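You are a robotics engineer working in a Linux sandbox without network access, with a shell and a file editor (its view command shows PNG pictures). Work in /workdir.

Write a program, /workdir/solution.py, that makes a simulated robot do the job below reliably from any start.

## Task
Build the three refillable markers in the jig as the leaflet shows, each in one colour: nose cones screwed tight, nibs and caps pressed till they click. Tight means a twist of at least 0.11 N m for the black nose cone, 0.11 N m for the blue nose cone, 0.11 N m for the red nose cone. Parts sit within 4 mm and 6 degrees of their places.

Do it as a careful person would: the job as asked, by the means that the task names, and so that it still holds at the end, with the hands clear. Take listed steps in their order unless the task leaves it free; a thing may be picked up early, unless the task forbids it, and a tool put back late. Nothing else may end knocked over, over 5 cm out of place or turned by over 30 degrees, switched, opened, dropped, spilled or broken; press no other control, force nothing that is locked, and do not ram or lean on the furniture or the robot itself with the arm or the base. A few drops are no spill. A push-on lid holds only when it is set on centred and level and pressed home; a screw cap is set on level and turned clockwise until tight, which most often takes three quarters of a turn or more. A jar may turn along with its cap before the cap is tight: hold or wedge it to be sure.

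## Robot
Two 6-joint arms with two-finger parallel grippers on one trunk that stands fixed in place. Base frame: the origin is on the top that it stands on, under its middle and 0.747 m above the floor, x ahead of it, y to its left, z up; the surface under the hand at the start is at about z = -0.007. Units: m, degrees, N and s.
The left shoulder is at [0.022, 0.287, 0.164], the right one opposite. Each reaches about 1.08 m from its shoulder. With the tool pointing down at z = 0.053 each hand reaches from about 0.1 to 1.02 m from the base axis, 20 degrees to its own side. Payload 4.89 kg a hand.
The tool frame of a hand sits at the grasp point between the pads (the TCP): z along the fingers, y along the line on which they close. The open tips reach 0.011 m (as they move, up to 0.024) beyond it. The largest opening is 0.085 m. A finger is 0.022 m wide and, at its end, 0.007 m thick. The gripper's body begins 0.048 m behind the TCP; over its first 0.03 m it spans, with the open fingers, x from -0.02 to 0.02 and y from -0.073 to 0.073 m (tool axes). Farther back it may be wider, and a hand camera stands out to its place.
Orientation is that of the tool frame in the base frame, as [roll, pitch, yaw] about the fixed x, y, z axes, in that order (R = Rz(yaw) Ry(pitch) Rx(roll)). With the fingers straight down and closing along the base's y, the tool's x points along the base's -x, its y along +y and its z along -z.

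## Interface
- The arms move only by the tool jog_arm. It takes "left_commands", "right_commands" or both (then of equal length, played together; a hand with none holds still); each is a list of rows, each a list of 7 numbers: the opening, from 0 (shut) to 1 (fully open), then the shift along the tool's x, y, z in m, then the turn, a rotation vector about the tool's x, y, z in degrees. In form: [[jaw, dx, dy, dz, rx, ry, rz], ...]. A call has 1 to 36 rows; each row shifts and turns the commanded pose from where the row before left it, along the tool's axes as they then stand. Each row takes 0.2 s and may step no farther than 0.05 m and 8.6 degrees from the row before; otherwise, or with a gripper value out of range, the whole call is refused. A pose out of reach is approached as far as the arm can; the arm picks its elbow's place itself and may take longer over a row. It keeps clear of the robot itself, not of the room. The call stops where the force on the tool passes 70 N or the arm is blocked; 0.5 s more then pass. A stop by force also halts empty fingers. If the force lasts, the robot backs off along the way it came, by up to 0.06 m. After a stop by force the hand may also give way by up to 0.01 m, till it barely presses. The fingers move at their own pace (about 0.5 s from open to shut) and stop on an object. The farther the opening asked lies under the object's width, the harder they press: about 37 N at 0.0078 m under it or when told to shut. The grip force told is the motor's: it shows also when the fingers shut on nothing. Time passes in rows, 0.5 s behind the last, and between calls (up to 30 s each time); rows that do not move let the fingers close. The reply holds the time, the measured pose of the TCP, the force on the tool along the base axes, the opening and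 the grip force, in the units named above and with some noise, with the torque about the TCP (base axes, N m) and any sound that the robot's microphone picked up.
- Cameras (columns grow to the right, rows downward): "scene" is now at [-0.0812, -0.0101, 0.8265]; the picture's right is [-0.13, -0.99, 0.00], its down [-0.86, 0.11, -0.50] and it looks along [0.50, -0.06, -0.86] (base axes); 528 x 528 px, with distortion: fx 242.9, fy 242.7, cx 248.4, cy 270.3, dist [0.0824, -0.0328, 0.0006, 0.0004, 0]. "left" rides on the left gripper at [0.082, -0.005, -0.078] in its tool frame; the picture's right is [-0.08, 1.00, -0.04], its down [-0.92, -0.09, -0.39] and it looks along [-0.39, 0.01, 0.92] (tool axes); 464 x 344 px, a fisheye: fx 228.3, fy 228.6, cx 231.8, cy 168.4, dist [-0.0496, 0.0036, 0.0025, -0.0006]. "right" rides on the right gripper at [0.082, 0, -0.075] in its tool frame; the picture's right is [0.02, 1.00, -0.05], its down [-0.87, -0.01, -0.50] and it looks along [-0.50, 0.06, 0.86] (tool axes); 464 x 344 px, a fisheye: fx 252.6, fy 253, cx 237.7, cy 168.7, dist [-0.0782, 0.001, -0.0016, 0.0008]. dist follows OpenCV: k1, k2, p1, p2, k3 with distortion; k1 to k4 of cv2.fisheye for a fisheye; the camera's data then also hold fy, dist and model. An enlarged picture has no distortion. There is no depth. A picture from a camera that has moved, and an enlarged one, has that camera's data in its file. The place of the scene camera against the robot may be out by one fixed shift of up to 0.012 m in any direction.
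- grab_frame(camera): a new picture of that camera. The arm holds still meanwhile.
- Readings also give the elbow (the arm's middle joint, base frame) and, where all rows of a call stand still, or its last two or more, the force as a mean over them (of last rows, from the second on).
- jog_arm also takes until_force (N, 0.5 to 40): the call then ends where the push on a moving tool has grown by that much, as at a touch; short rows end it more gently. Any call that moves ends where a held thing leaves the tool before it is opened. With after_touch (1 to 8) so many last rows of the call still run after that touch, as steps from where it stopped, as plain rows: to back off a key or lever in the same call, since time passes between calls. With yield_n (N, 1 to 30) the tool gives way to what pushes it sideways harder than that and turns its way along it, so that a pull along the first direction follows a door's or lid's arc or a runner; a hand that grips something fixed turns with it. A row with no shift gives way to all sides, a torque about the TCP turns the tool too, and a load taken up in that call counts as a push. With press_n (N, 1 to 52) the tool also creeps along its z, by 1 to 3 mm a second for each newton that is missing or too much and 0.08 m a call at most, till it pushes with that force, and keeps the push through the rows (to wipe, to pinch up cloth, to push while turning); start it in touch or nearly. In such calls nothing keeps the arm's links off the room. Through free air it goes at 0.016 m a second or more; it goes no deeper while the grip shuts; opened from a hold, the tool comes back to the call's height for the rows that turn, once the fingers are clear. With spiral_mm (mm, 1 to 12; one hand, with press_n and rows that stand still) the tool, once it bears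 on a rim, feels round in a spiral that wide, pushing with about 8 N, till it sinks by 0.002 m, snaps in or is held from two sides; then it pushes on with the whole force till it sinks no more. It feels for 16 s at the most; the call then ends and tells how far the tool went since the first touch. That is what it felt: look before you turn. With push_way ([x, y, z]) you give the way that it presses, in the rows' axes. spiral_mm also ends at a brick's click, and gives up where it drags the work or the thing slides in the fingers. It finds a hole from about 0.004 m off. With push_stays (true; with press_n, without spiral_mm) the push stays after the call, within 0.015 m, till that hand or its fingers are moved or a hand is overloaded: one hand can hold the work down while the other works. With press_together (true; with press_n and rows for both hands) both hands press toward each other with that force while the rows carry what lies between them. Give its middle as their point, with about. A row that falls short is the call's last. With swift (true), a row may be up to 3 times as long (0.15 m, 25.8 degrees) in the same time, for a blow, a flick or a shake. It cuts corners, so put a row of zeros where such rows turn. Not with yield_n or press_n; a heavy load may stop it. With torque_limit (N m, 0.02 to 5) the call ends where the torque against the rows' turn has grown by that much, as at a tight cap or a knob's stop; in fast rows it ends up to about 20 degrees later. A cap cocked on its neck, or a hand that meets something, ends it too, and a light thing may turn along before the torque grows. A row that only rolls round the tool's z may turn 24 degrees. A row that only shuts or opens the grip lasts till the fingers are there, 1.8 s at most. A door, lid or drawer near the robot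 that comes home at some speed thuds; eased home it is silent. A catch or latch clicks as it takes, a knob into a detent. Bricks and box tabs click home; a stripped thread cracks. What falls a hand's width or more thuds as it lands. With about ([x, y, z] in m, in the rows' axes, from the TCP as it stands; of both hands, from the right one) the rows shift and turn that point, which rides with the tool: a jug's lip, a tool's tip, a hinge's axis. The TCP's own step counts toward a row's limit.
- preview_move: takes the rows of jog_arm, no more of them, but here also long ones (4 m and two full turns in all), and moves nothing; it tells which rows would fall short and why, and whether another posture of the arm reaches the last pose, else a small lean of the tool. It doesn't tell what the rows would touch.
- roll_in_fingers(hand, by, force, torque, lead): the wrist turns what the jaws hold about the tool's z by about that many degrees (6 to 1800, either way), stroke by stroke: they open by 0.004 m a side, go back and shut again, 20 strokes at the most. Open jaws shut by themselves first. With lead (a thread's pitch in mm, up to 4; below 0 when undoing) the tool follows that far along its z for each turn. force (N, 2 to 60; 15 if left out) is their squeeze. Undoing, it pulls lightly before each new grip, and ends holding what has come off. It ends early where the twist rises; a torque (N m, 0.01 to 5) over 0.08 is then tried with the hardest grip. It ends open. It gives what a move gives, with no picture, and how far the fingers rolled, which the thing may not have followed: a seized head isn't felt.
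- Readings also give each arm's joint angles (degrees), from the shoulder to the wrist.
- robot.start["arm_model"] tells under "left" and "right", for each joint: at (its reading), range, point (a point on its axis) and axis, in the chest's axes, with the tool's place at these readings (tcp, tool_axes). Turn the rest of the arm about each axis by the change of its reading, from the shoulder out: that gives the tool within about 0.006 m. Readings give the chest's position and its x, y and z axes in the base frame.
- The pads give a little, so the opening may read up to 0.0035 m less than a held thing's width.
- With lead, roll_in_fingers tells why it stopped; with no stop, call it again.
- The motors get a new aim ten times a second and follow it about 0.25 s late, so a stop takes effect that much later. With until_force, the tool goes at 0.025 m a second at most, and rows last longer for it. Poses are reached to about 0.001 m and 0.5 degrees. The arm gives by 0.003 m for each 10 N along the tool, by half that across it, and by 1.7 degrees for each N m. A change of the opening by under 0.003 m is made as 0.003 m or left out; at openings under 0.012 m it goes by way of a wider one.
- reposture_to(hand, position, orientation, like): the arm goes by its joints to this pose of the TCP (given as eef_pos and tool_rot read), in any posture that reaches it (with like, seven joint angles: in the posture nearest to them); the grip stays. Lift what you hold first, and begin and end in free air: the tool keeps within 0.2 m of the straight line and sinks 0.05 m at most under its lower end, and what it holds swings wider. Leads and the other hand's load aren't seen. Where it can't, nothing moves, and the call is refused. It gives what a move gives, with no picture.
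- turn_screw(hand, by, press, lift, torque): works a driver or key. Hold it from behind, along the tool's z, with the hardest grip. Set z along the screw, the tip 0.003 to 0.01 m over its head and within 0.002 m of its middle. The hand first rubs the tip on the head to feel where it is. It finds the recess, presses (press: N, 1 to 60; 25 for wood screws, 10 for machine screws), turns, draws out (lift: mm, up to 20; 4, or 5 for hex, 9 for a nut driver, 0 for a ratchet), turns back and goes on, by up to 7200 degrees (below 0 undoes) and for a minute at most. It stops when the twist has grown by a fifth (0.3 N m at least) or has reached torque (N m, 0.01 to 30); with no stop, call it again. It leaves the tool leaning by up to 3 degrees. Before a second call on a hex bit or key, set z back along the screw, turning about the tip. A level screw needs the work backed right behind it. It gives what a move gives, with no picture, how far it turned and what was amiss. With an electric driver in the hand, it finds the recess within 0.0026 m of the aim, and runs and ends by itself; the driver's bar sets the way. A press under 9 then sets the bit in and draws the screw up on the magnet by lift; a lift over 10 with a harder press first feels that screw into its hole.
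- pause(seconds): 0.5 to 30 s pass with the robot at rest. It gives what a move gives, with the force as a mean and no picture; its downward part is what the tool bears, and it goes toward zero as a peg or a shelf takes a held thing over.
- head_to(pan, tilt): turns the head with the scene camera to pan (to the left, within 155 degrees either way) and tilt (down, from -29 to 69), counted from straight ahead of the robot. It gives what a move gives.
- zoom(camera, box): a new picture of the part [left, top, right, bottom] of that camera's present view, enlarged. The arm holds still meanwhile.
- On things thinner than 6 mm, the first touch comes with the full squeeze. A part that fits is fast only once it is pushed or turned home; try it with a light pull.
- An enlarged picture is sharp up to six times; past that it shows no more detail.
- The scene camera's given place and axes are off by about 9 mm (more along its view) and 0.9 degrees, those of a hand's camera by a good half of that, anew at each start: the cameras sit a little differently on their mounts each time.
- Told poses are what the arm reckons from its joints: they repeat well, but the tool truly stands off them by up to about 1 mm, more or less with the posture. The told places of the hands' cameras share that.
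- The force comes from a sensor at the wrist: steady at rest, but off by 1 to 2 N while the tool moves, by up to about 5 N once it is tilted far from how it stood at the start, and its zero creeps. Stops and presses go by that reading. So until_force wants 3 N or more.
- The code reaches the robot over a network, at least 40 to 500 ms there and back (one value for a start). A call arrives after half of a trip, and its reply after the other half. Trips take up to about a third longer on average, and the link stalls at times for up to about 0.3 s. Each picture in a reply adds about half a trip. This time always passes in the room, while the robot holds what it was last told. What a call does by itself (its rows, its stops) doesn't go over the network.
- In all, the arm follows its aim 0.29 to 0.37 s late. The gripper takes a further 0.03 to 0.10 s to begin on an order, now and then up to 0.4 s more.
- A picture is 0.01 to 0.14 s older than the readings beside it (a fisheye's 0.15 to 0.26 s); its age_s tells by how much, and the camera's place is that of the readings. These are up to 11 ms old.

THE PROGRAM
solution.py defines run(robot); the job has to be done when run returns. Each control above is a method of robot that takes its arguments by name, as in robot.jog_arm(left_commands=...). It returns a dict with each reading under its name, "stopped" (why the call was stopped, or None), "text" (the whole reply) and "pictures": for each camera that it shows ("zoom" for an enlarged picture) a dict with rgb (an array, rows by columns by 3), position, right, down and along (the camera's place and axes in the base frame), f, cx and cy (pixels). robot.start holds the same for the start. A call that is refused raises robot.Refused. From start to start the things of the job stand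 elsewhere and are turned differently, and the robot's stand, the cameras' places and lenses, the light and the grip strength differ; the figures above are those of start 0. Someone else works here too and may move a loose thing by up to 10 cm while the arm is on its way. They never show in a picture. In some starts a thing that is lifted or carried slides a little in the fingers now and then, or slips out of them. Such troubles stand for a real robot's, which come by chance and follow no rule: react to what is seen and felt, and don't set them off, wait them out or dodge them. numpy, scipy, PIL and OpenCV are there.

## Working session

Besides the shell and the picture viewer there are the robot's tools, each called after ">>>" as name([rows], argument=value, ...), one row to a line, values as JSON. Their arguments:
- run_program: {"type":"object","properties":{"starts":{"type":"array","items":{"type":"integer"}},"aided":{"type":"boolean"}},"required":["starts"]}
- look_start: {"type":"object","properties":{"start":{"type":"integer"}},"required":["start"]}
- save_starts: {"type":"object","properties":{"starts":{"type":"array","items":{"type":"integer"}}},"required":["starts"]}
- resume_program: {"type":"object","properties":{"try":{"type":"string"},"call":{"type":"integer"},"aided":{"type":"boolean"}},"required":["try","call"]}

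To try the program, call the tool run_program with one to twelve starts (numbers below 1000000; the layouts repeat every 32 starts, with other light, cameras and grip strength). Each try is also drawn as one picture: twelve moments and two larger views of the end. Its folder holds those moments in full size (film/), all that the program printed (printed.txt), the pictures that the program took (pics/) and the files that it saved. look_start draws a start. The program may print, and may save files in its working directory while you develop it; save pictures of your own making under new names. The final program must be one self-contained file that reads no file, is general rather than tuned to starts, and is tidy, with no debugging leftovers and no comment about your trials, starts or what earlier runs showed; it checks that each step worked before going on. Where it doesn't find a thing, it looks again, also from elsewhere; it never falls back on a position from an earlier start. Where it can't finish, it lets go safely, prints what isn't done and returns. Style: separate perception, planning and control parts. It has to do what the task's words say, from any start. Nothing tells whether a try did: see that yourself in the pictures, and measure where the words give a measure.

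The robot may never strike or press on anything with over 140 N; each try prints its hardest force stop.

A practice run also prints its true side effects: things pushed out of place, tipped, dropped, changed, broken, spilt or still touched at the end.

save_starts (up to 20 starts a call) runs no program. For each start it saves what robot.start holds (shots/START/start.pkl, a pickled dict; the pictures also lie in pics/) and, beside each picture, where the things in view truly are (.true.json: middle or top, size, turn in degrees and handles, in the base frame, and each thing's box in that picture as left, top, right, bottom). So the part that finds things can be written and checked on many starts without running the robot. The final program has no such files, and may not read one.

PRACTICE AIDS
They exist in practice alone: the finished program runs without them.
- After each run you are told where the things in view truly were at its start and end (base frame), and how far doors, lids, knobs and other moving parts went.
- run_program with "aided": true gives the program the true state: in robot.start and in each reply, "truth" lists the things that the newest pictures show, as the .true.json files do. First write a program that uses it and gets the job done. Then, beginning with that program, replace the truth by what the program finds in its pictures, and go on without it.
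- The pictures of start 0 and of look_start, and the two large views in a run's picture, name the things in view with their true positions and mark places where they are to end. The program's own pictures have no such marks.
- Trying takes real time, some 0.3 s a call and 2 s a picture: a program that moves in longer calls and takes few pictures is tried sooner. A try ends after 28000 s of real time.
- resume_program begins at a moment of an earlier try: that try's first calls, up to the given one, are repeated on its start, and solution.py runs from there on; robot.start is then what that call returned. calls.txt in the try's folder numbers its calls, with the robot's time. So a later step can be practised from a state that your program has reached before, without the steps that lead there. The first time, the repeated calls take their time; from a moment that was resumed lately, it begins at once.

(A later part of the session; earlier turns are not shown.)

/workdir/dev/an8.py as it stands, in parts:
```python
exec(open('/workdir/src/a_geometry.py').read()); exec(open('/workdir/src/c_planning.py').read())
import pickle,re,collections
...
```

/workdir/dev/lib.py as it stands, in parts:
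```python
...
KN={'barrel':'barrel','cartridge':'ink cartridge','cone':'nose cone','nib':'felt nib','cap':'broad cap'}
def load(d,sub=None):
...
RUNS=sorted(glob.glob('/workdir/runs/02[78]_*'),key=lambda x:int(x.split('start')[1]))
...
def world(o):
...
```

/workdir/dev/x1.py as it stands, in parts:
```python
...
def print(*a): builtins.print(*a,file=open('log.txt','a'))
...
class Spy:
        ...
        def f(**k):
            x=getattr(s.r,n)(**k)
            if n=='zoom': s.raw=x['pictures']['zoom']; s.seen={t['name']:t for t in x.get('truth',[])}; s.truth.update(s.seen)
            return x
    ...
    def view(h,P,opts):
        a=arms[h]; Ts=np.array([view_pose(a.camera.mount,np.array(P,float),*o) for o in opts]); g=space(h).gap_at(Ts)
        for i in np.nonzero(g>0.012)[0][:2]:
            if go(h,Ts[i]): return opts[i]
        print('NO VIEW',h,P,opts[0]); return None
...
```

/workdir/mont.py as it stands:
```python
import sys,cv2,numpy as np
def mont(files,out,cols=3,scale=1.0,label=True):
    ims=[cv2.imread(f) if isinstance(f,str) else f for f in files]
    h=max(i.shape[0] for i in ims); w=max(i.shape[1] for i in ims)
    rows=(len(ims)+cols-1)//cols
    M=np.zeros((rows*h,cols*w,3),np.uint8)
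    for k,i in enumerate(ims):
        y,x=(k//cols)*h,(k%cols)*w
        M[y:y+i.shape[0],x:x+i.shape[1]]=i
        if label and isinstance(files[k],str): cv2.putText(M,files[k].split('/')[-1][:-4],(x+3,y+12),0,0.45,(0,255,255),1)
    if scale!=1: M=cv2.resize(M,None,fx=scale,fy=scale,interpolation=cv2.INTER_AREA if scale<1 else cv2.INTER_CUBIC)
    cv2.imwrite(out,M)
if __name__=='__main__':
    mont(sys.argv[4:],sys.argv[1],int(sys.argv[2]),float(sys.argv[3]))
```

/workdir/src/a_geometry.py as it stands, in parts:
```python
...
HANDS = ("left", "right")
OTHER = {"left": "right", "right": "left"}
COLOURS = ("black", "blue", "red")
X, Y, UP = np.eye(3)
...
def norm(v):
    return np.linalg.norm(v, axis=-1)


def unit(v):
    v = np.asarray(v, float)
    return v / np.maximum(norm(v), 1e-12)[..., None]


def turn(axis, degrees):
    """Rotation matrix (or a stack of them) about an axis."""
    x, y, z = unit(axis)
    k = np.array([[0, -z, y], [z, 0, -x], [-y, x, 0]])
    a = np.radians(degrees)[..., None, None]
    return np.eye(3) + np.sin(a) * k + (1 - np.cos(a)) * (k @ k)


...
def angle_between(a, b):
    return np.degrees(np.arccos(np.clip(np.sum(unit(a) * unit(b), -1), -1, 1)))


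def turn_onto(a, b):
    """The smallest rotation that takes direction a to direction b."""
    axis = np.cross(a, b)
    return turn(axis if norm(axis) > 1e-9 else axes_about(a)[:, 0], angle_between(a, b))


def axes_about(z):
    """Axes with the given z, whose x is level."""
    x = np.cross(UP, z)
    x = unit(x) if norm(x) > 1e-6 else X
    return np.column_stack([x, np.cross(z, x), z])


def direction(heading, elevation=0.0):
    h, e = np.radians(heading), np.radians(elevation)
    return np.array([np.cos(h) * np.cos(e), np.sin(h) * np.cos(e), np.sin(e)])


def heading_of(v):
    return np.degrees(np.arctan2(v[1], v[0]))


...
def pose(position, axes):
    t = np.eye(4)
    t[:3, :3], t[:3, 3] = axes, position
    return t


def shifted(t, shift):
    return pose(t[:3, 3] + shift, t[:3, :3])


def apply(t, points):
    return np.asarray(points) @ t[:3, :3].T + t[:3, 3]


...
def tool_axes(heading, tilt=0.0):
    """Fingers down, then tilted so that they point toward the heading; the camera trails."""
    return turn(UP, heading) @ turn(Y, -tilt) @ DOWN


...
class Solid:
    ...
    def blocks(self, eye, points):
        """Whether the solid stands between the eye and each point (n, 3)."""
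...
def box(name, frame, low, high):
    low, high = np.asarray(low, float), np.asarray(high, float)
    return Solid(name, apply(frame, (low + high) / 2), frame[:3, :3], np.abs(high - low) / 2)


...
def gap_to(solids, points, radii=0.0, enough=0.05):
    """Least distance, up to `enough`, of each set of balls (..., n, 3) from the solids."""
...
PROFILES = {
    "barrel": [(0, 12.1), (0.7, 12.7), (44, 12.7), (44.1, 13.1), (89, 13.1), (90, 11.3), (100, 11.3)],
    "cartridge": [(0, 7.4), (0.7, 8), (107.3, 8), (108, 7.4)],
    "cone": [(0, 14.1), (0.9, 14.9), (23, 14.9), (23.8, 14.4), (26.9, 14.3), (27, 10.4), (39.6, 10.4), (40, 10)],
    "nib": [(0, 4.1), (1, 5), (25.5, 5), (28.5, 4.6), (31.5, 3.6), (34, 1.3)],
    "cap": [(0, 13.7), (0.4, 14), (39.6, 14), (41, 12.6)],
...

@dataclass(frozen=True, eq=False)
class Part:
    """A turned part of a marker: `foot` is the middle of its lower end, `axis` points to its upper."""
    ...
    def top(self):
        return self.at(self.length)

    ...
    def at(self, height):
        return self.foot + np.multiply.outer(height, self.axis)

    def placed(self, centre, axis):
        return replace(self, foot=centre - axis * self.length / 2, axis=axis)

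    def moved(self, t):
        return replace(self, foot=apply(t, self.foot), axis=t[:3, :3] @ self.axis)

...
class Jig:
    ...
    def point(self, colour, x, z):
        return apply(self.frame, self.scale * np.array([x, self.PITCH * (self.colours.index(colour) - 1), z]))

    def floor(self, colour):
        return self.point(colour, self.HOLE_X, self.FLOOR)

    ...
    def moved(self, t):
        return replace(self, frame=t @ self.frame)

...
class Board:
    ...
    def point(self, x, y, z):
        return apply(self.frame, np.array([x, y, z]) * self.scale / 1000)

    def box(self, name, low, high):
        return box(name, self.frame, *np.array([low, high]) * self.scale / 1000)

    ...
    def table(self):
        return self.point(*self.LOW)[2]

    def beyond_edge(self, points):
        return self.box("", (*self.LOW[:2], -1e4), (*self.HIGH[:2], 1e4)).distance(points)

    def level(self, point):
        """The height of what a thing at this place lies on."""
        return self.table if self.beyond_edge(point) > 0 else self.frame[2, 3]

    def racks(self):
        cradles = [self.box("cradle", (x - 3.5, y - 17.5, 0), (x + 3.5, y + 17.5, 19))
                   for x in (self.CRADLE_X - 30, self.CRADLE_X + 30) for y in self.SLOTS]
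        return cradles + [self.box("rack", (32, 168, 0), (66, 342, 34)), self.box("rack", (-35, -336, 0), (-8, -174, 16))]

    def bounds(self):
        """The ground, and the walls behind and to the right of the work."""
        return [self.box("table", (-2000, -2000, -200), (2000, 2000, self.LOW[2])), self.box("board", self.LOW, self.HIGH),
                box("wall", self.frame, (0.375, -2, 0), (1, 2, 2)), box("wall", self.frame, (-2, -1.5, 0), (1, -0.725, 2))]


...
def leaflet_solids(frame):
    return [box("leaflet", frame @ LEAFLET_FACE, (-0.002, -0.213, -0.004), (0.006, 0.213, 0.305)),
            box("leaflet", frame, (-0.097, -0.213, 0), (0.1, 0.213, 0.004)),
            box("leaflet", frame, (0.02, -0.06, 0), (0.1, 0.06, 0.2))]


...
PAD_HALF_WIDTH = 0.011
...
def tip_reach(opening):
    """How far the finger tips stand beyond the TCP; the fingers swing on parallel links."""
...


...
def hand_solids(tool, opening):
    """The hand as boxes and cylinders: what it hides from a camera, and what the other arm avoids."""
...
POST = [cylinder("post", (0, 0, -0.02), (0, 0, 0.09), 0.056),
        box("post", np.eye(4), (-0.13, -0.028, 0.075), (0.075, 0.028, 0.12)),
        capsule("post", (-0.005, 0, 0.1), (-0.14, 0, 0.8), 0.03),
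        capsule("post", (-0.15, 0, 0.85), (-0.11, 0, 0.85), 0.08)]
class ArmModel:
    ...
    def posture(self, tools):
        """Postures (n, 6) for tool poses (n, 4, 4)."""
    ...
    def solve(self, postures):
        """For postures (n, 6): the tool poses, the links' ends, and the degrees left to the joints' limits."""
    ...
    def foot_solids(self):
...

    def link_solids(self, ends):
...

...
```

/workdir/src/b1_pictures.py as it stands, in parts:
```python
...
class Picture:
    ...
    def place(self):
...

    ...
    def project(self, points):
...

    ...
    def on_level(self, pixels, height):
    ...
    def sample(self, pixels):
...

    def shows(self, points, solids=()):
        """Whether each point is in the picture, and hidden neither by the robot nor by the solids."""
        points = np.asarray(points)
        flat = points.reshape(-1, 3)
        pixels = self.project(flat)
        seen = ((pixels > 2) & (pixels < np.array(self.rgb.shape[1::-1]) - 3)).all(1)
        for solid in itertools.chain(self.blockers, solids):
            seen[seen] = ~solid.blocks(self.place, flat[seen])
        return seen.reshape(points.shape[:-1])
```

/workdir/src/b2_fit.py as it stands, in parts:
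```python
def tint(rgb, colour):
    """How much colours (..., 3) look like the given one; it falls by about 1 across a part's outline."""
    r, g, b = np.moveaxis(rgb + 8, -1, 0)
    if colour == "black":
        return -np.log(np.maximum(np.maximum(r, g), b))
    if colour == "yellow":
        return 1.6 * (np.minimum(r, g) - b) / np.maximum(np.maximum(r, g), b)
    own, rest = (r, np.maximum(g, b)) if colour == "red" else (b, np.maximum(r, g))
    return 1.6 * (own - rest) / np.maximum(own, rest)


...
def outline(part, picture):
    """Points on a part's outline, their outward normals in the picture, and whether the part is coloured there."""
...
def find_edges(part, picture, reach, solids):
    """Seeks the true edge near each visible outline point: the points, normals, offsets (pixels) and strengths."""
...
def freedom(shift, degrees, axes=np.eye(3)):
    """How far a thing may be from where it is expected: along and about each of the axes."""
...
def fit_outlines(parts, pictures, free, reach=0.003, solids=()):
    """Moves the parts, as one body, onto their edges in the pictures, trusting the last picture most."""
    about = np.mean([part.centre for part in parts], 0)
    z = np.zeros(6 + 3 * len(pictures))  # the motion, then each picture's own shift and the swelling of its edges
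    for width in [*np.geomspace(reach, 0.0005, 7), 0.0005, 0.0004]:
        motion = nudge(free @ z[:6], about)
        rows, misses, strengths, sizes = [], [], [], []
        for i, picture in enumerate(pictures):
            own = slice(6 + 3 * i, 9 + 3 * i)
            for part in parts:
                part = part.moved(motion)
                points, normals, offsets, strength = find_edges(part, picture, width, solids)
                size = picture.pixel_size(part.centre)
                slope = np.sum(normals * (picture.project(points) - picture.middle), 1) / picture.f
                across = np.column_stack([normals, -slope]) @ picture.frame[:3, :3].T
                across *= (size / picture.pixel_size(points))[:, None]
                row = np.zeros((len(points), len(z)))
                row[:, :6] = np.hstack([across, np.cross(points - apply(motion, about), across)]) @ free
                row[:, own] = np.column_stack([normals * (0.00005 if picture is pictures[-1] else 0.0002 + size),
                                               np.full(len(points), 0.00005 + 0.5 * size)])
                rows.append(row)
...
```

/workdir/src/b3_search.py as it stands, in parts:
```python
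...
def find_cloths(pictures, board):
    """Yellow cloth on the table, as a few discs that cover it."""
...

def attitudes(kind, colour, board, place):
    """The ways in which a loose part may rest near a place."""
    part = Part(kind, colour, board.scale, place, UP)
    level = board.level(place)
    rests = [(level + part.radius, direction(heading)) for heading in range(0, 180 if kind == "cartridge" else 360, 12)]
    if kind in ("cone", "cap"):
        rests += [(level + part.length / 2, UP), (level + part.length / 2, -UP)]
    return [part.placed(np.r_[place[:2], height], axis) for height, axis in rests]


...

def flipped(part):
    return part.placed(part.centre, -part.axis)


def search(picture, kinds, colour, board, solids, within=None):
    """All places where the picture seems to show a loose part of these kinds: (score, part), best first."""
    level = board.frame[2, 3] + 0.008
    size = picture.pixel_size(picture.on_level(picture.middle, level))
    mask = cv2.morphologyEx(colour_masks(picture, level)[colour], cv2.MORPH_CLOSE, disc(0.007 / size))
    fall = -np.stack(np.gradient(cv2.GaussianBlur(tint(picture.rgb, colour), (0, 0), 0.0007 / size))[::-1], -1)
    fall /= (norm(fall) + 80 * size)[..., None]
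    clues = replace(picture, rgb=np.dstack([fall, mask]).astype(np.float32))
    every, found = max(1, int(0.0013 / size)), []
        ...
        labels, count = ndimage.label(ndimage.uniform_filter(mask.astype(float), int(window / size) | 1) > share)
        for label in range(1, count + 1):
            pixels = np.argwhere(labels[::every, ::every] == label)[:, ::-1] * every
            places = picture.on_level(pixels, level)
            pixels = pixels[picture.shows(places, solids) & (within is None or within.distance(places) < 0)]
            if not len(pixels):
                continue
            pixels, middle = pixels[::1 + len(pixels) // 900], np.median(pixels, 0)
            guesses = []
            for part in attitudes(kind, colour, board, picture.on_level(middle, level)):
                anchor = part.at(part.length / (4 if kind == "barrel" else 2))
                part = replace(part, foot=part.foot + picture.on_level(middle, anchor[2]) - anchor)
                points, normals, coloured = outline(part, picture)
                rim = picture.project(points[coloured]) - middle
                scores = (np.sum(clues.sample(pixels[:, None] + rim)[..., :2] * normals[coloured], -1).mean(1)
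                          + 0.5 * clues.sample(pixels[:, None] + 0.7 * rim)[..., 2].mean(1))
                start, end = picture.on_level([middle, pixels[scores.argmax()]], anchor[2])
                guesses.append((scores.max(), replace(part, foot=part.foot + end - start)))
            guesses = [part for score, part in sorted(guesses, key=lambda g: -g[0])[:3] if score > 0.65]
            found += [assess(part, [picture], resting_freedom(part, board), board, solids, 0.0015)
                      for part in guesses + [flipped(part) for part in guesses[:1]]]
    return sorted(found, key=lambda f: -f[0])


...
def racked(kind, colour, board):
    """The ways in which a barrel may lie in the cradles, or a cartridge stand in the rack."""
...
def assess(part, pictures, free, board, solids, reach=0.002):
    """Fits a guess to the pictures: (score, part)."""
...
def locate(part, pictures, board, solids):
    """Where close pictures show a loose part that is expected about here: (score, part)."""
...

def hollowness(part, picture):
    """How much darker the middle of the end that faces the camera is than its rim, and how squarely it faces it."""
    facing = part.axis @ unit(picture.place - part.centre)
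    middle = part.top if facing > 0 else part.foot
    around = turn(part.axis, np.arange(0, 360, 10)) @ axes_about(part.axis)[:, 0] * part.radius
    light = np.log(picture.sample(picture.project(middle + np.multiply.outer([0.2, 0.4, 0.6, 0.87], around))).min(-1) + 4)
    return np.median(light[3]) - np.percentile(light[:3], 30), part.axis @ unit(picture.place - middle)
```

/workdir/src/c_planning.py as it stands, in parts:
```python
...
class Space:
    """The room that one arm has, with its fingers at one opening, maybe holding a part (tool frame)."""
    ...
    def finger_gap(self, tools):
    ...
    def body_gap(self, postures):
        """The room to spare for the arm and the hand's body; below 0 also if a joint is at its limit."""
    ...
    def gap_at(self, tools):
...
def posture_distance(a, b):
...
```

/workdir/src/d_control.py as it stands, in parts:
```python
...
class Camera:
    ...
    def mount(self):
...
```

View /workdir/v/a.png

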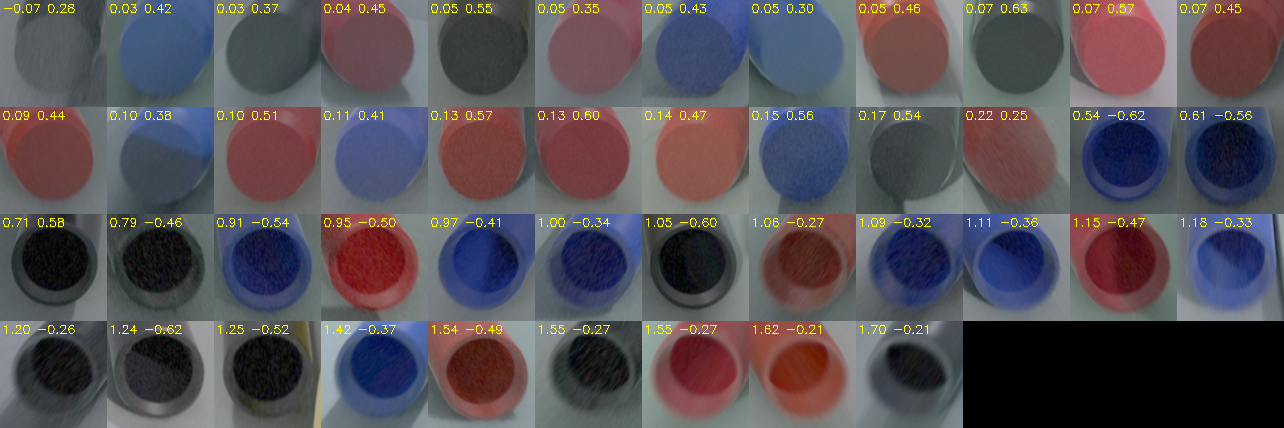

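View /workdir/v/b.png

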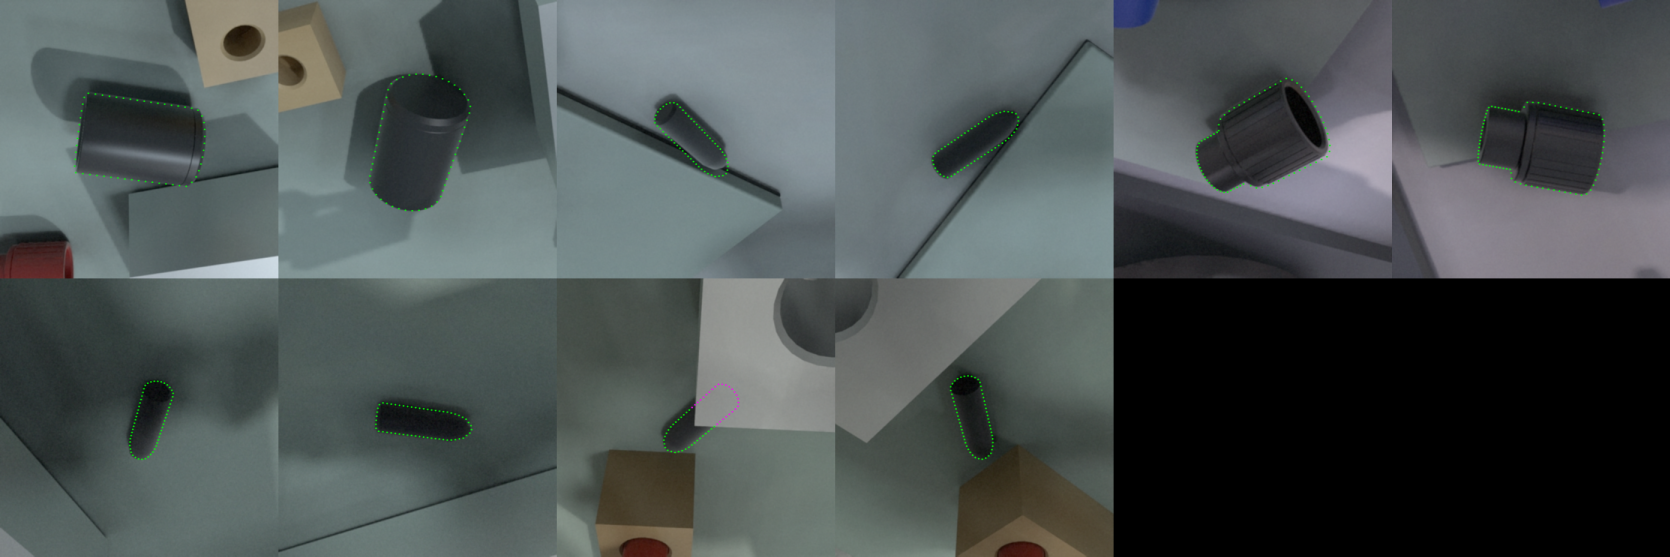

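```bash
cd /workdir && python3 - <<'E'
s=open('src/b3_search.py').read()
a=s.index('def attitudes'); b=s.index('def flipped')
s=s[:a]+'''def attitudes(kind, colour, scale, place):
    """The ways in which a loose part may rest on the ground at a place."""
    part = Part(kind, colour, scale, place, UP)
    rests = [(part.radius, direction(heading)) for heading in range(0, 180 if kind == "cartridge" else 360, 12)]
    if kind in ("cone", "cap"):
        rests += [(part.length / 2, UP), (part.length / 2, -UP)]
    return [part.placed(place + UP * height, axis) for height, axis in rests]


def resting_freedom(part, shift=0.003):
    """A resting part may slide and turn, but hardly sink or tip."""
    if abs(part.axis[2]) > 0.9:
        return freedom((shift, shift, 0.0004), (1, 1, 0))
    return freedom((shift, shift, 0.0004), (0, 0.3, 10), turn(UP, heading_of(part.axis)))


'''+s[b:]
a=s.index("            guesses = []\n"); b=s.index("    return sorted(found, key=lambda f: -f[0])")
s=s[:a]+'''            for ground in board.levels_near(picture.on_level(middle, level)):
                shapes = attitudes(kind, colour, board.scale, np.r_[picture.on_level(middle, level)[:2], ground])
                guesses = sorted((slide_onto(part, clues, pixels, middle) for part in shapes), key=lambda g: -g[0])
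                guesses = [part for score, part in guesses[:3] if score > 0.65]
                found += [assess(part, [picture], resting_freedom(part), board, solids, 0.0015)
                          for part in guesses + [flipped(part) for part in guesses[:1]]]
'''+s[b:]
s=s.replace('''def search(picture''','''def slide_onto(part, clues, pixels, middle):
    """Slides a part over the ground to the pixel at which its outline meets the most edges: (score, part)."""
    anchor = part.at(part.length / (4 if part.kind == "barrel" else 2))
    part = replace(part, foot=part.foot + clues.on_level(middle, anchor[2]) - anchor)
    points, normals, coloured = outline(part, clues)
    rim = clues.project(points[coloured]) - middle
    scores = (np.sum(clues.sample(pixels[:, None] + rim)[..., :2] * normals[coloured], -1).mean(1)
              + 0.5 * clues.sample(pixels[:, None] + 0.7 * rim)[..., 2].mean(1))
    start, end = clues.on_level([middle, pixels[scores.argmax()]], anchor[2])
    return scores.max(), replace(part, foot=part.foot + end - start)


def search(picture''')
a=s.index('def hollowness')
s=s[:a]+'''def right_way_round(cap, picture):
    """The cap with its foot at the open end; the bore looks much darker than the rim around it."""
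    top_shows = cap.axis @ (picture.place - cap.centre) > 0
    around = turn(cap.axis, np.arange(0, 360, 10)) @ axes_about(cap.axis)[:, 0] * cap.radius
    rings = (cap.top if top_shows else cap.foot) + np.multiply.outer([0.2, 0.4, 0.6, 0.87], around)
    light = np.log(picture.sample(picture.project(rings)).min(-1) + 4)
    hollow = np.median(light[3]) - np.percentile(light[:3], 30) > 0.38
    return flipped(cap) if hollow == top_shows else cap
'''
open('src/b3_search.py','w').write(s)
s=open('src/a_geometry.py').read()
a=s.index("    def level(self, point)"); b=s.index("    def racks")
s=s[:a]+'''    def levels_near(self, point):
        """The heights of what a thing near this place may lie on."""
        beyond = self.beyond_edge(point)
        return [self.frame[2, 3]] * int(beyond < 0.015) + [self.table] * int(beyond > -0.015)

'''+s[b:]
open('src/a_geometry.py','w').write(s)
E
cat > /tmp/t4.py <<'E'
import sys; sys.path.insert(0,'/workdir/dev')
import lib
from lib import *
SV=pickle.load(open('/tmp/survey.pkl','rb')); W=[world(load(d)) for d in RUNS]; t0=lib.tint
for C in (0,1.5,3):
    def tn(rgb,colour):
        if colour!='black': return t0(rgb,colour)
        r,g,b=np.moveaxis(rgb+8,-1,0); return -np.log(np.maximum(np.maximum(r,g),b))-C*np.clip(np.log(g*g/(r*b))/2,-0.3,0.3)
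    lib.tint=tn; R={}
    for o in W:
        B=o['board']; S=o['solids']; c='black'
        for k in ('cone','cap','nib'):
            n=c+' '+KN[k]; tc=np.array(o['truth'][n]['centre']); P=[l['p'] for l in o['log'] if l['tag']==n]
            sc,q=locate(Part(k,c,B.scale,*SV[o['name'],c,k]),P,B,S); s2=assess(flipped(q),P,resting_freedom(q),B,S)[0]
            R.setdefault(k,[]).append('%.1f t%d %d/%d'%(norm(q.centre-tc)*1000,round(90-q.lean),sc*100,s2*100))
    print(C); [print(k,' |'.join(v)) for k,v in R.items()]
E
python3 /tmp/t4.py
```

```text
Traceback (most recent call last):
  File "/tmp/t4.py", line 14, in <module>
    sc,q=locate(Part(k,c,B.scale,*SV[o['name'],c,k]),P,B,S); s2=assess(flipped(q),P,resting_freedom(q),B,S)[0]
         ~~~~~~^^^^^^^^^^^^^^^^^^^^^^^^^^^^^^^^^^^^^^^^^^^^
  File "/workdir/src/b3_search.py", line 150, in locate
    score, best = max((assess(guess, pictures, resting_freedom(guess, board), board, solids, 0.003) for guess in guesses),
                  ~~~^^^^^^^^^^^^^^^^^^^^^^^^^^^^^^^^^^^^^^^^^^^^^^^^^^^^^^^^^^^^^^^^^^^^^^^^^^^^^^^^^^^^^^^^^^^^^^^^^^^^^
  File "/workdir/src/b3_search.py", line 150, in <genexpr>
    score, best = max((assess(guess, pictures, resting_freedom(guess, board), board, solids, 0.003) for guess in guesses),
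                                               ~~~~~~~~~~~~~~~^^^^^^^^^^^^^^
  File "/workdir/src/b3_search.py", line 54, in resting_freedom
    return freedom((shift, shift, 0.0004), (0, 0.3, 10), turn(UP, heading_of(part.axis)))
  File "/workdir/src/b2_fit.py", line 95, in freedom
    return np.block([[axes * shift, np.zeros((3, 3))], [np.zeros((3, 3)), axes * np.radians(degrees)]])
                      ~~~~~^~~~~~~
TypeError: unsupported operand type(s) for *: 'float' and 'Board'
```

```bash
cd /workdir && sed -i 's/resting_freedom(guess, board)/resting_freedom(guess)/' src/b3_search.py && python3 /tmp/t4.py
```

```text
0
cone 0.9 t0 81/31 |0.3 t2 77/30 |1.4 t0 85/29 |1.9 t0 77/45 |0.8 t0 66/31 |0.6 t0 90/44 |1.2 t0 83/43 |0.5 t0 82/32 |0.7 t0 72/39 |0.6 t0 78/28
cap 0.6 t0 59/55 |0.6 t0 71/66 |0.9 t0 81/80 |1.0 t0 75/73 |0.6 t0 78/75 |0.4 t0 79/72 |1.1 t2 86/85 |0.8 t0 70/68 |0.4 t0 73/67 |0.8 t0 81/78
nib 0.7 t1 39/34 |0.5 t0 67/41 |1.9 t0 60/44 |0.9 t0 63/54 |0.9 t0 89/61 |0.7 t0 71/56 |0.2 t0 82/59 |0.6 t0 67/47 |1.1 t0 58/48 |0.9 t0 42/37
1.5
cone 0.9 t0 81/33 |0.5 t1 80/34 |1.4 t0 86/30 |1.9 t0 76/44 |0.8 t0 66/31 |0.6 t0 89/45 |1.2 t0 84/44 |0.5 t0 83/34 |0.7 t0 70/40 |0.6 t0 77/28
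cap 0.7 t0 60/57 |0.6 t0 71/67 |1.0 t0 81/81 |1.0 t0 77/74 |0.6 t0 78/75 |0.4 t0 76/71 |1.1 t2 88/86 |0.8 t0 70/69 |0.4 t0 71/64 |0.9 t0 79/76
nib 0.7 t1 39/33 |0.5 t0 75/47 |1.9 t0 70/50 |0.9 t0 70/58 |0.9 t0 95/65 |0.7 t0 77/63 |0.2 t0 85/62 |0.5 t0 72/52 |0.6 t0 68/55 |0.9 t0 54/44
3
cone 0.9 t0 80/34 |0.5 t1 81/38 |1.4 t0 87/29 |1.9 t0 75/46 |0.8 t0 66/31 |0.5 t0 87/45 |1.2 t0 83/43 |0.5 t0 82/36 |0.6 t0 67/42 |0.6 t0 76/30
cap 0.7 t0 62/59 |0.7 t0 71/67 |1.0 t0 81/80 |1.0 t0 78/74 |0.6 t0 77/74 |0.4 t0 74/68 |1.1 t2 88/87 |0.8 t0 69/69 |0.4 t0 66/62 |0.9 t0 78/74
nib 0.8 t1 40/33 |0.4 t0 82/53 |1.9 t0 77/56 |0.7 t0 75/61 |0.9 t0 96/66 |0.7 t0 79/63 |0.3 t0 86/64 |0.5 t0 76/56 |0.6 t0 76/59 |0.9 t0 64/56
```

```bash
cd /workdir && python3 - <<'E'
s=open('src/b2_fit.py').read()
s=s.replace('''        return -np.log(np.maximum(np.maximum(r, g), b))
''','''        greenness = np.clip(np.log(g * g / (r * b)), -0.6, 0.6)  # a shadow on the board stays green
        return -np.log(np.maximum(np.maximum(r, g), b)) - 1.2 * greenness
''')
s=s.replace('''        rows, misses, strengths, sizes = [], [], [], []
        for i, picture in enumerate(pictures):
            own = slice(6 + 3 * i, 9 + 3 * i)
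            for part in parts:
                part = part.moved(motion)
                points, normals, offsets, strength = find_edges(part, picture, width, solids)
''','''        moved = [part.moved(motion) for part in parts]
        rows, misses, strengths, sizes = [], [], [], []
        for part in moved:
            hiding = [*solids, *solids_of(other for other in moved if other is not part)]
            for i, picture in enumerate(pictures):
                own = slice(6 + 3 * i, 9 + 3 * i)
                points, normals, offsets, strength = find_edges(part, picture, width, hiding)
''')
s=s.replace('''    about = np.mean([part.centre for part in parts], 0)
''','''    about = np.mean([part.centre for part in parts], 0)
    span = max(norm(part.centre - about) + part.length / 2 + part.radius for part in parts)
    solids = [solid for solid in solids if any(picture.passes(solid, about, span + 0.01) for picture in pictures)]
    pictures = [picture.narrowed(about, span + 0.01) for picture in pictures]
''')
open('src/b2_fit.py','w').write(s)
s=open('src/b1_pictures.py').read()
s=s.replace('''    def shows(self''','''    def passes(self, solid, point, radius):
        """Whether the solid may hide anything within a radius of a point."""
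        return replace(solid, skin=solid.skin + radius).blocks(self.place, point[None])[0]

    def narrowed(self, point, radius):
        return replace(self, blockers=[solid for solid in self.blockers if self.passes(solid, point, radius)])

    def shows(self''')
open('src/b1_pictures.py','w').write(s)
s=open('src/a_geometry.py').read()
s=s.replace('''@dataclass(frozen=True, eq=False)
class Jig:''','''def solids_of(parts):
    return [solid for part in parts for solid in part.solids()]


@dataclass(frozen=True)
class Step:
    """How one kind of part goes in. Sizes are in millimetres at scale 1; heights count from the barrel's foot."""
    entry: float  # the top of what is there before it
    caught: float  # with its foot below this, the part is in and may be let go
    seat: float  # the height of its foot when it is home
    holds: tuple  # how far above its foot it may be held, best first
    slants: tuple  # angles between the fingers and its axis, best first


STEPS = {  # in the order of the leaflet
    "barrel": Step(34, 4, 0, (57, 52, 62, 68), (55, 62, 48, 70, 80)),
    "cartridge": Step(100.8, 96.5, 5.2, (88, 70, 55), (55, 65, 45, 80)),
    "cone": Step(113.3, 99, 90.2, (17, 12, 23, 6), (62, 70, 54, 80, 88)),
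    "nib": Step(130.2, 125, 116.4, (27.5, 24, 19), (80, 75, 85, 90)),
    "cap": Step(150.6, 125, 117.4, (23, 18, 30, 36), (62, 70, 54, 80, 88)),
}


@dataclass(frozen=True, eq=False)
class Jig:''')
s+='''

class Bench:
    """What is known of the things on the table. Room that has not been looked at yet counts as taken."""

    def __init__(self, arms):
        self.stand = POST + [solid for arm in arms for solid in arm.foot_solids()]
        self.unseen = [box("unseen", np.eye(4), (-2, -2, -1), (2, 2, 0.07))]
        self.leaflet = [box("leaflet", np.eye(4), (0.3, -2, -1), (2, 2, 0.29))]
        self.cloths = []
        self.jig = self.board = None
        self.loose = {}  # the parts that are neither held nor built in, by name
        self.markers = {colour: [] for colour in COLOURS}  # the parts in the jig, from the barrel up

    def solids(self, without=()):
        parts = [*self.loose.values(), *itertools.chain(*self.markers.values())]
        solids = self.stand + self.unseen + self.leaflet + self.cloths + solids_of(parts)
        if self.board is not None:
            solids += self.board.bounds() + self.board.racks() + self.jig.solids()
        return [solid for solid in solids if solid.name not in without]

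    def hiders(self, parts=()):
        """What may hide these parts from a camera."""
        return self.solids(["unseen", "table", "board", "wall", *(part.name for part in parts)])

    def in_marker(self, kind, colour, height):
        """The part in line with its marker, with its foot at a height as in STEPS."""
        marker, scale = self.markers[colour], self.jig.scale
        foot, axis = (marker[0].foot, marker[0].axis) if marker else (self.jig.floor(colour), UP)
        return Part(kind, colour, scale, foot + axis * height * scale / 1000, axis)
'''
open('src/a_geometry.py','w').write(s)
open('src/c2_plans.py','w').write('''

def easiest(space, tools, start, costs=0.0, rise=0.0, gap=0.003):
    """Of tool poses with their costs, the one that suits the arm best: (cost, tool); the cost is inf if none does.

    The arm also has to be able to rise from there. `start` is the posture that it comes from.
    """
    total = costs + ease(space, tools, start, rise, gap)
    return total.min(), tools[total.argmin()]


def ease(space, tools, start, rise, gap):
    """The cost of each pose for the arm and the hand's body: little room, a joint near its limit, a long way."""
    postures = space.arm.posture(tools)
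    gaps, slack = space.body_gap(postures), space.arm.solve(postures)[2]
    fine = gaps > gap
    if rise and fine.any():
        gaps[fine] = np.minimum(gaps[fine], space.gap(postures[fine] + np.r_[UP * rise, 0, 0, 0]) + gap)
    costs = np.clip(1 - gaps / 0.015, 0, 1) + np.clip(1 - slack / 15, 0, 1) + 0.6 * posture_distance(postures, start)
    return np.where(gaps > gap, costs, np.inf)


def view_pose(mount, point, heading, tilt, distance, off=25):
    """The tool pose from which the hand's camera sees a point, `off` degrees from the fingers' way toward them."""
    axes = tool_axes(heading, tilt)
    return pose(point - axes @ (mount[:3, 3] + turn(Y, -off) @ UP * distance), axes)


def plan_view(space, mount, start, tools, costs, points, hiders):
    """Of the given tool poses, the best one to see the points from: (cost, tool)."""
    costs = costs + posture_distance(space.arm.posture(tools), start)
    costs[space.gap_at(tools) < 0.012] = np.inf
    best = (np.inf, None)
    for i in np.argsort(costs):
        if costs[i] >= best[0]:
            break
        eye = apply(tools[i], mount[:3, 3])
        links = space.arm.link_solids(space.arm.solve(space.arm.posture(tools[i]))[1][0])
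        hidden = np.any([solid.blocks(eye, points) for solid in hiders + links], 0).mean()
        best = min(best, (costs[i] + 8 * hidden, tools[i]), key=lambda view: view[0])
    return best


HOVER = 0.035
GRIP_DEPTH = 0.006  # how far the finger tips go past the point on the axis at which a part is held


@dataclass(frozen=True, eq=False)
class Grasp:
    tool: np.ndarray
    width: float  # of the part between the pads
    opening: float
    cost: float


def grasps_at(part, point, along, across, width, cost):
    """Grasps round a point, wide and narrow, with the finger tips just clear of what the part rests on."""
    axes = np.column_stack([np.cross(across, along), across, along])
    ground = min(part.foot[2], part.top[2]) - part.radius * norm(part.axis[:2])
    for margin in (0.006, 0.0035, 0.002):
        corner = PAD_HALF_WIDTH * abs(axes[2, 0]) + (width / 2 + margin + 0.0075) * abs(across[2])
        depth = min(GRIP_DEPTH, (point[2] - ground - 0.0008 - corner) / max(-along[2], 0.1))
        if depth > 0.0005:
            yield Grasp(pose(point + along * (depth - tip_reach(width)), axes), width, width + 2 * margin, cost)


def side_grasps(part, holds, slants):
    """Grasps across a part. With a small slant the hand comes from its top end."""
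    if abs(part.axis[2]) > 0.8:
        sides = [(0, side) for side in turn(part.axis, np.arange(0, 360, 20)) @ axes_about(part.axis)[:, 0]]
        slants = (0, 25) if part.axis[2] > 0 else (130, 120)
    else:
        sides = [(abs(lean) / 8, turn(part.axis, lean) @ axes_about(part.axis)[:, 1]) for lean in (0, 12, -12)]
    for (i, hold), (j, slant), (cost, side), way in itertools.product(enumerate(holds), enumerate(slants), sides, (1, -1)):
        across = np.cross(part.axis, side)
        camera_below = way < 0 < slant
        yield from grasps_at(part, part.at(hold * part.scale / 1000), -turn(across, slant) @ part.axis, way * across,
                             2 * part.radius, cost + 0.5 * i + 0.3 * j + 0.6 * camera_below)


def any_grasps(part):
    """Grasps that will do to move a part elsewhere: anywhere across it, or by its ends."""
    length = PROFILES[part.kind][-1][0]
    holds = (13, 5, 22) if part.kind == "cone" else length * np.array([0.45, 0.25, 0.7, 0.05])
    grasps = list(side_grasps(part, holds, (90, 78, 102, 65, 115)))
    if length < 50 and abs(part.axis[2]) < 0.35:
        beside, above, _ = axes_about(part.axis).T
        for off, lean, way in itertools.product((0, 0.004, -0.004, 0.007, -0.007), (0, 12, -12, 25, -25), (1, -1)):
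            grasps += grasps_at(part, part.centre + beside * off, -turn(part.axis, lean) @ above, way * part.axis,
                                part.length, 1 + abs(off) / 0.007 + abs(lean) / 30)
    return grasps


def ranked(space, grasps, start):
    """The grasps that there is room for, best first."""
    found = []
    for opening in {grasp.opening for grasp in grasps}:
        some = [grasp for grasp in grasps if grasp.opening == opening]
        tools, room = np.array([grasp.tool for grasp in some]), replace(space, opening=opening)
        things = replace(room, solids=[solid for solid in space.solids if solid.name not in ("table", "board")])
        gaps = np.min([things.finger_gap([shifted(tool, UP * rise) for tool in tools]) for rise in (0, HOVER / 2)], 0)
        costs = ease(room, tools, start, HOVER, 0.001)
        costs[(gaps < 0.0007) | (room.finger_gap(tools) < -0.0005)] = np.inf
        for grasp, cost, gap in zip(some, costs, gaps):
            play = min(gap, (grasp.opening - grasp.width) / 2, 0.005)
            found += [replace(grasp, cost=grasp.cost + cost + 4 * (1 - play / 0.005) ** 2)] * bool(cost < np.inf)
    return sorted(found, key=lambda grasp: grasp.cost)


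def setting_poses(held, target):
    """The tool poses that bring a held part to the target, one for each turn about its axis."""
    turns = turn(target.axis, np.arange(0, 360, 10)) @ turn_onto(held.axis, target.axis)
    return np.array([pose(target.foot - axes @ held.foot, axes) for axes in turns])


def plan_setting(space, bench, held, start):
    """How to hold a part as it goes into its marker: (cost, the tool pose with the part at the entry)."""
    step = STEPS[held.kind]
    entry, caught, seat = (setting_poses(held, bench.in_marker(held.kind, held.colour, height))
                           for height in (step.entry, step.caught - 2, step.seat))
    space = replace(space, opening=2 * held.radius + 0.01, held=None)
    costs = np.where(space.finger_gap(caught) > 0.001, 0, np.inf)
    deepest = caught if held.kind == "cartridge" else seat
    costs += ease(space, deepest, start, entry[0, 2, 3] - deepest[0, 2, 3] + 0.025, 0.003)
    return costs.min(), entry[costs.argmin()]


def plan_building(space, bench, part, start):
    """The best grasp with which the arm can put a loose part into its marker, or None."""
    step, best, tried = STEPS[part.kind], None, set()
    for grasp in ranked(space, list(side_grasps(part, step.holds, step.slants)), start):
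        held = part.moved(np.linalg.inv(grasp.tool))
        manner = tuple(np.rint(np.r_[held.foot / 0.002, held.axis / 0.05]))
        if best is not None and grasp.cost > best.cost or held.axis[2] > 0.1 or manner in tried:
            continue
        tried.add(manner)
        cost = grasp.cost + plan_setting(space, bench, held, space.arm.posture(grasp.tool))[0]
        if cost < (np.inf if best is None else best.cost):
            best = replace(grasp, cost=cost)
    return best


def laying_pose(held, target):
    """The tool pose that lays a held part down as the target lies, with the hand above it."""
    def axes(axis, above):
        across = unit(np.cross(axis, above))
        return np.column_stack([axis, across, np.cross(axis, across)])

    turned = axes(target.axis, UP) @ axes(held.axis, -UP).T
    return pose(target.foot - turned @ held.foot, turned)


def free_spots(bench, part):
    """Places on the board with much room around them, best first."""
    spots = np.array([bench.board.point(x, y, 0) for x in range(-140, 101, 20) for y in range(-340, 341, 20)])
    room = gap_to(bench.hiders([part]), spots[:, None] + UP * 0.01, enough=part.length / 2 + 0.04) - part.length / 2
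    costs = np.where(room > 0.015, norm(spots - part.centre) + 0.5 * norm(spots - bench.jig.frame[:3, 3]) - 15 * room, np.inf)
    while costs.min() < np.inf:
        spot = spots[costs.argmin()]
        costs[norm(spots - spot) < 0.07] = np.inf
        yield spot


def plan_moving(space, bench, part, start, will_do):
    """How to lay a part down in a better place: (grasp, tool pose there), or None. `will_do` judges the new place."""
    grasps = ranked(space, any_grasps(part), start)[:1]
    for grasp, spot in itertools.product(grasps, itertools.islice(free_spots(bench, part), 6)):
        held = part.moved(np.linalg.inv(grasp.tool))
        targets = [part.placed(spot + UP * part.radius, direction(heading)) for heading in range(0, 360, 30)]
        tools = np.array([laying_pose(held, target) for target in targets])
        room = replace(space, opening=grasp.opening)
        costs = ease(room, tools, space.arm.posture(grasp.tool), HOVER, 0.005)
        costs[room.finger_gap(tools) < -0.0005] = np.inf
        for i in np.argsort(costs):
            if costs[i] < np.inf and will_do(targets[i]):
                return grasp, tools[i]
    return None
''')
import os; os.rename('src/c_planning.py','src/c1_routes.py')
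E
cat > /tmp/t5.py <<'E'
import sys; sys.path.insert(0,'/workdir/dev')
from lib import *
CL=pickle.load(open('/tmp/close.pkl','rb'))
for d in RUNS:
    o=world(load(d)); A=o['arms']; b=Bench(A.values()); b.jig=o['jig']; B=b.board=o['board']; b.unseen=[]; b.leaflet=leaflet_solids(o['LF'])
    sv=[l['p'] for l in o['log'] if l['tag']=='survey']; b.cloths=find_cloths(sv,B); line=''
    for c in COLOURS:
        for k in ('cone','cap','nib'): p=Part(k,c,B.scale,*CL[d,c,k]); b.loose[p.name]=p
        for k,tag in (('barrel','barrels'),('cartridge','carts')):
            P=[l['p'] for l in o['log'] if l['tag']==tag][:1]
            f=sorted([assess(q,P,resting_freedom(q),B,B.racks()[-2:],0.004) for q in racked(k,c,B)],key=lambda f:-f[0]); p=f[0][1]; b.loose[p.name]=p
            line+=' %.1f(%d/%d)'%(norm(p.centre-o['truth'][c+' '+KN[k]]['centre'])*1000,f[0][0]*100,f[1][0]*100)
    print(d[-7:],A['left'].base,line)
    PARK={'left':pose(np.r_[(A['left'].base+0.42*direction(65))[:2],0.36],tool_axes(50)),'right':pose([0.36,-0.47,0.38],tool_axes(-20))}
    t=time.time()
    for k in STEPS:
        line='   '+k
        for c in COLOURS:
            p=b.loose[c+' '+k]; line+=' |'; ok=0
            for h in HANDS:
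                T=PARK[OTHER[h]]; a=A[OTHER[h]]; oth=[replace(x,skin=x.skin+0.02) for x in a.link_solids(a.solve(a.posture(T))[1][0])+hand_solids(T,0.085)]
                sp=Space(A[h],b.solids([p.name])+oth,0.085); q=A[h].posture(pose(p.centre+UP*0.1,tool_axes(0)))[0]
                g=plan_building(sp,b,p,q)
                if g: hd=p.moved(np.linalg.inv(g.tool)); ok=1; line+=' %s%.1f a%d%s m%.0f'%(h[0],g.cost,round(angle_between(hd.axis,-UP)),'^' if hd.axis[0]>0 else 'v',(g.opening-g.width)*500)
                elif h=='right' and not ok:
                    m=plan_moving(sp,b,p,q,lambda t:(lambda g:g and g.cost<3)(plan_building(sp,b,t,q))); line+=' MOVE '+('%.1f w%.0f'%(m[0].cost,m[0].width*1000) if m else 'NONE')
            del b.loose[p.name]; b.markers[c].append(b.in_marker(k,c,STEPS[k].seat))
        print(line)
    print('   %.1fs'%(time.time()-t))
E
python3 /tmp/t5.py
```

```text
_start1 [0.0599 0.4199 0.164 ]  1.0(64/17) 0.9(81/26) 0.9(64/15) 0.9(81/6) 1.0(66/13) 1.2(80/1)
   barrel | MOVE 1.9 w25 | l1.9 a62v m6 | l2.3 a62v m6 r1.8 a62v m6
   cartridge | l0.2 a0v m6 r0.2 a0v m6 | l0.2 a0^ m6 r0.2 a0^ m6 | l0.2 a0v m6 r0.2 a0v m6
   cone | l1.4 a80^ m6 r1.2 a62v m6 | l0.4 a62^ m6 r0.3 a62^ m6 | l0.8 a62^ m6 r0.5 a62^ m6
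   nib | MOVE 2.0 w32 | l1.6 a75^ m6 r1.3 a80^ m6 | l1.0 a80v m6 r0.5 a80^ m6
   cap | l4.1 a88^ m4 r6.4 a80v m2 | r2.3 a62^ m6 | l1.6 a62^ m4 r1.7 a62^ m4
   5.8s
_start2 [0.06   0.4198 0.1642]  1.3(69/20) 0.9(74/26) 1.7(75/17) 0.8(78/10) 1.7(60/15) 0.9(80/0)
   barrel | l3.8 a70^ m6 r0.3 a55^ m6 | MOVE 3.1 w26 | MOVE NONE
   cartridge | l0.1 a0^ m6 r0.1 a0^ m6 | l0.2 a0^ m6 r0.2 a0^ m6 | l0.3 a0^ m6 r0.3 a0^ m6
   cone | l0.5 a62^ m6 r1.1 a62v m6 | l1.3 a70v m6 r1.3 a70v m6 | l4.2 a80v m3 r2.8 a88^ m6
   nib | MOVE 1.3 w33 | MOVE 1.8 w33 | MOVE 1.8 w10
   cap | l0.6 a62^ m6 r0.6 a62^ m6 | MOVE 1.9 w27 | l2.0 a54^ m6 r1.2 a62v m6
   6.7s
_start4 [0.06   0.4202 0.164 ]  0.8(75/23) 1.2(81/27) 0.9(61/18) 1.3(82/11) 0.8(78/16) 1.1(85/1)
   barrel | l3.0 a62^ m6 r1.2 a62^ m6 | l3.9 a62v m6 | l4.2 a80^ m6 r2.0 a62v m6
   cartridge | l0.4 a0v m6 r0.3 a0v m6 | l0.2 a0v m6 r0.2 a0v m6 | l0.2 a0v m6 r0.2 a0v m6
   cone | l0.6 a62^ m6 r1.0 a62^ m6 | l1.7 a62^ m6 r1.0 a62^ m6 | r4.1 a88^ m6
   nib | l2.1 a80v m6 r2.1 a80v m6 | MOVE 1.0 w9 | r3.9 a90^ m4
   cap | l0.8 a70^ m6 r0.5 a62^ m6 | l3.0 a62^ m4 r3.2 a88^ m6 | l0.4 a62^ m6 r0.4 a62^ m6
   5.8s
_start5 [0.06   0.4201 0.164 ]  0.8(64/18) 1.0(82/26) 1.0(71/16) 0.5(85/4) 0.6(60/14) 0.8(83/1)
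   barrel | r0.4 a55^ m6 | l2.0 a62v m6 r2.4 a55v m6 | l2.6 a62v m6 r1.7 a62v m6
   cartridge | l0.1 a0v m6 r0.1 a0v m6 | l0.2 a0^ m6 r0.2 a0^ m6 | l0.2 a0v m6 r0.2 a0v m6
   cone | MOVE 3.5 w39 | l3.7 a62^ m6 r2.8 a70^ m6 | r3.7 a80^ m6
   nib | l0.4 a80^ m6 r0.6 a75^ m6 | l0.9 a75^ m6 r0.7 a80^ m6 | r3.8 a90^ m4
   cap | l0.9 a62v m6 r0.5 a62^ m6 | l0.5 a62^ m6 r1.1 a62v m6 | l3.1 a70^ m6 r0.4 a62^ m6
   5.7s
_start6 [0.06   0.4201 0.1639]  1.5(73/22) 0.7(79/28) 1.1(69/17) 0.9(69/5) 1.0(81/15) 0.9(83/1)
   barrel | l2.9 a55^ m6 r1.6 a70^ m6 | l1.1 a55^ m6 r1.9 a80^ m6 | r2.7 a62^ m6
   cartridge | l0.1 a0v m6 r0.1 a0v m6 | l0.3 a0^ m6 r0.3 a0v m6 | l0.6 a25^ m6 r1.4 a25v m6
   cone | l5.3 a88^ m6 | r3.5 a70^ m6 | l1.3 a62^ m6 r0.4 a62^ m6
   nib | MOVE 1.0 w10 | l1.0 a75^ m6 r0.4 a80^ m6 | l1.4 a75^ m6 r0.6 a80^ m6
   cap | l0.7 a70^ m6 r0.4 a62^ m6 | l1.7 a62^ m6 r2.5 a62^ m6 | r3.3 a54v m6
   5.7s
start11 [0.0599 0.4199 0.164 ]  0.3(71/23) 1.4(78/26) 0.4(80/15) 1.3(81/8) 0.9(78/14) 1.7(83/1)
   barrel | l1.8 a62v m6 r1.8 a62v m6 | l3.7 a62v m6 r2.2 a62v m6 | r1.2 a55^ m6
   cartridge | l0.1 a0^ m6 r0.1 a0^ m6 | l0.2 a0^ m6 r0.2 a0^ m6 | l0.2 a0^ m6 r0.2 a0^ m6
   cone | MOVE 1.8 w28 | MOVE 2.0 w38 | r2.5 a80^ m6
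   nib | l0.5 a80^ m6 r1.1 a80^ m6 | r1.2 a80^ m6 | MOVE 2.3 w32
   cap | l0.5 a62^ m6 r0.5 a62^ m6 | l0.7 a62^ m6 r1.5 a62v m6 | r3.2 a80v m6
   6.7s
start13 [0.0601 0.4201 0.1641]  0.2(66/22) 0.9(82/28) 0.6(68/16) 0.7(79/7) 0.7(76/13) 1.0(83/1)
   barrel | l1.3 a55^ m6 r2.0 a80^ m6 | l4.4 a62v m6 r2.1 a62v m6 | r2.9 a62^ m6
   cartridge | l0.5 a25^ m6 r1.2 a25v m6 | l0.2 a0^ m6 r0.2 a0^ m6 | l0.3 a0^ m6 r0.2 a0v m6
   cone | MOVE 1.8 w28 | r0.8 a62^ m6 | l3.8 a88^ m6 r4.1 a88^ m6
   nib | l0.5 a80^ m6 r0.7 a75^ m6 | r4.6 a90^ m3 | l2.1 a90^ m6 r0.4 a80^ m6
   cap | l3.2 a54^ m6 r1.5 a62^ m6 | l0.7 a62^ m6 r0.5 a62^ m6 | l0.5 a62^ m6 r0.6 a70^ m6
   5.5s
start19 [0.06   0.4199 0.1641]  0.9(74/22) 1.0(84/28) 1.1(70/17) 0.6(84/6) 1.0(80/15) 0.8(84/1)
   barrel | l2.9 a55^ m6 r1.2 a70^ m6 | l1.2 a55^ m6 r1.7 a80^ m6 | r2.5 a55^ m6
   cartridge | l0.1 a0v m6 r0.1 a0v m6 | l0.6 a25^ m6 r1.3 a25v m6 | l0.4 a0v m6 r0.2 a0v m6
   cone | l3.8 a62v m6 r1.7 a62v m6 | MOVE 3.1 w39 | l1.0 a62^ m6 r1.0 a62^ m6
   nib | l1.7 a80v m6 r2.1 a75v m6 | l1.7 a80^ m6 r1.1 a80^ m6 | MOVE 2.2 w10
   cap | l0.8 a70^ m6 r0.4 a62^ m6 | l1.2 a62^ m6 r1.6 a70v m6 | l0.4 a62^ m6 r0.4 a62^ m6
   5.8s
start22 [0.0601 0.4199 0.1639]  1.1(74/25) 0.3(81/27) 1.2(82/18) 1.0(85/9) 1.0(90/16) 0.9(83/1)
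   barrel | l4.1 a70^ m6 r0.6 a62^ m6 | l2.8 a55v m6 r1.7 a62v m6 | MOVE NONE
   cartridge | l0.1 a0v m6 r0.1 a0v m6 | l0.2 a0^ m6 r0.2 a0^ m6 | l0.3 a0^ m6 r0.4 a0^ m6
   cone | l1.1 a70^ m6 r1.4 a70^ m6 | l1.5 a54^ m6 r0.9 a62^ m6 | l2.5 a80^ m6 r0.4 a62^ m6
   nib | l2.2 a85^ m4 r3.2 a80v m2 | r1.2 a80^ m6 | r1.6 a80^ m4
   cap | r3.3 a54v m6 | l0.4 a62^ m6 r0.4 a62^ m6 | l0.4 a62^ m6 r0.4 a62^ m6
   5.8s
start27 [0.06   0.42   0.1639]  0.3(65/21) 1.1(81/27) 0.8(71/13) 1.3(85/10) 0.3(74/12) 1.2(83/0)
   barrel | l2.1 a62v m6 r1.9 a62v m6 | MOVE NONE | l2.9 a55v m6 r2.4 a55v m6
   cartridge | l0.2 a0v m6 r0.2 a0^ m6 | l0.2 a0v m6 r0.2 a0v m6 | l0.2 a0v m6 r0.2 a0v m6
   cone | l0.4 a62^ m6 r0.4 a62^ m6 | l2.8 a70v m6 r2.6 a88^ m6 | l0.3 a62^ m6 r0.8 a62^ m6
   nib | MOVE 3.7 w10 | r4.1 a90^ m4 | r1.6 a80^ m4
   cap | MOVE NONE | l3.3 a62^ m6 r1.7 a88^ m6 | l2.7 a88^ m6 r1.3 a70v m6
   5.6s
```

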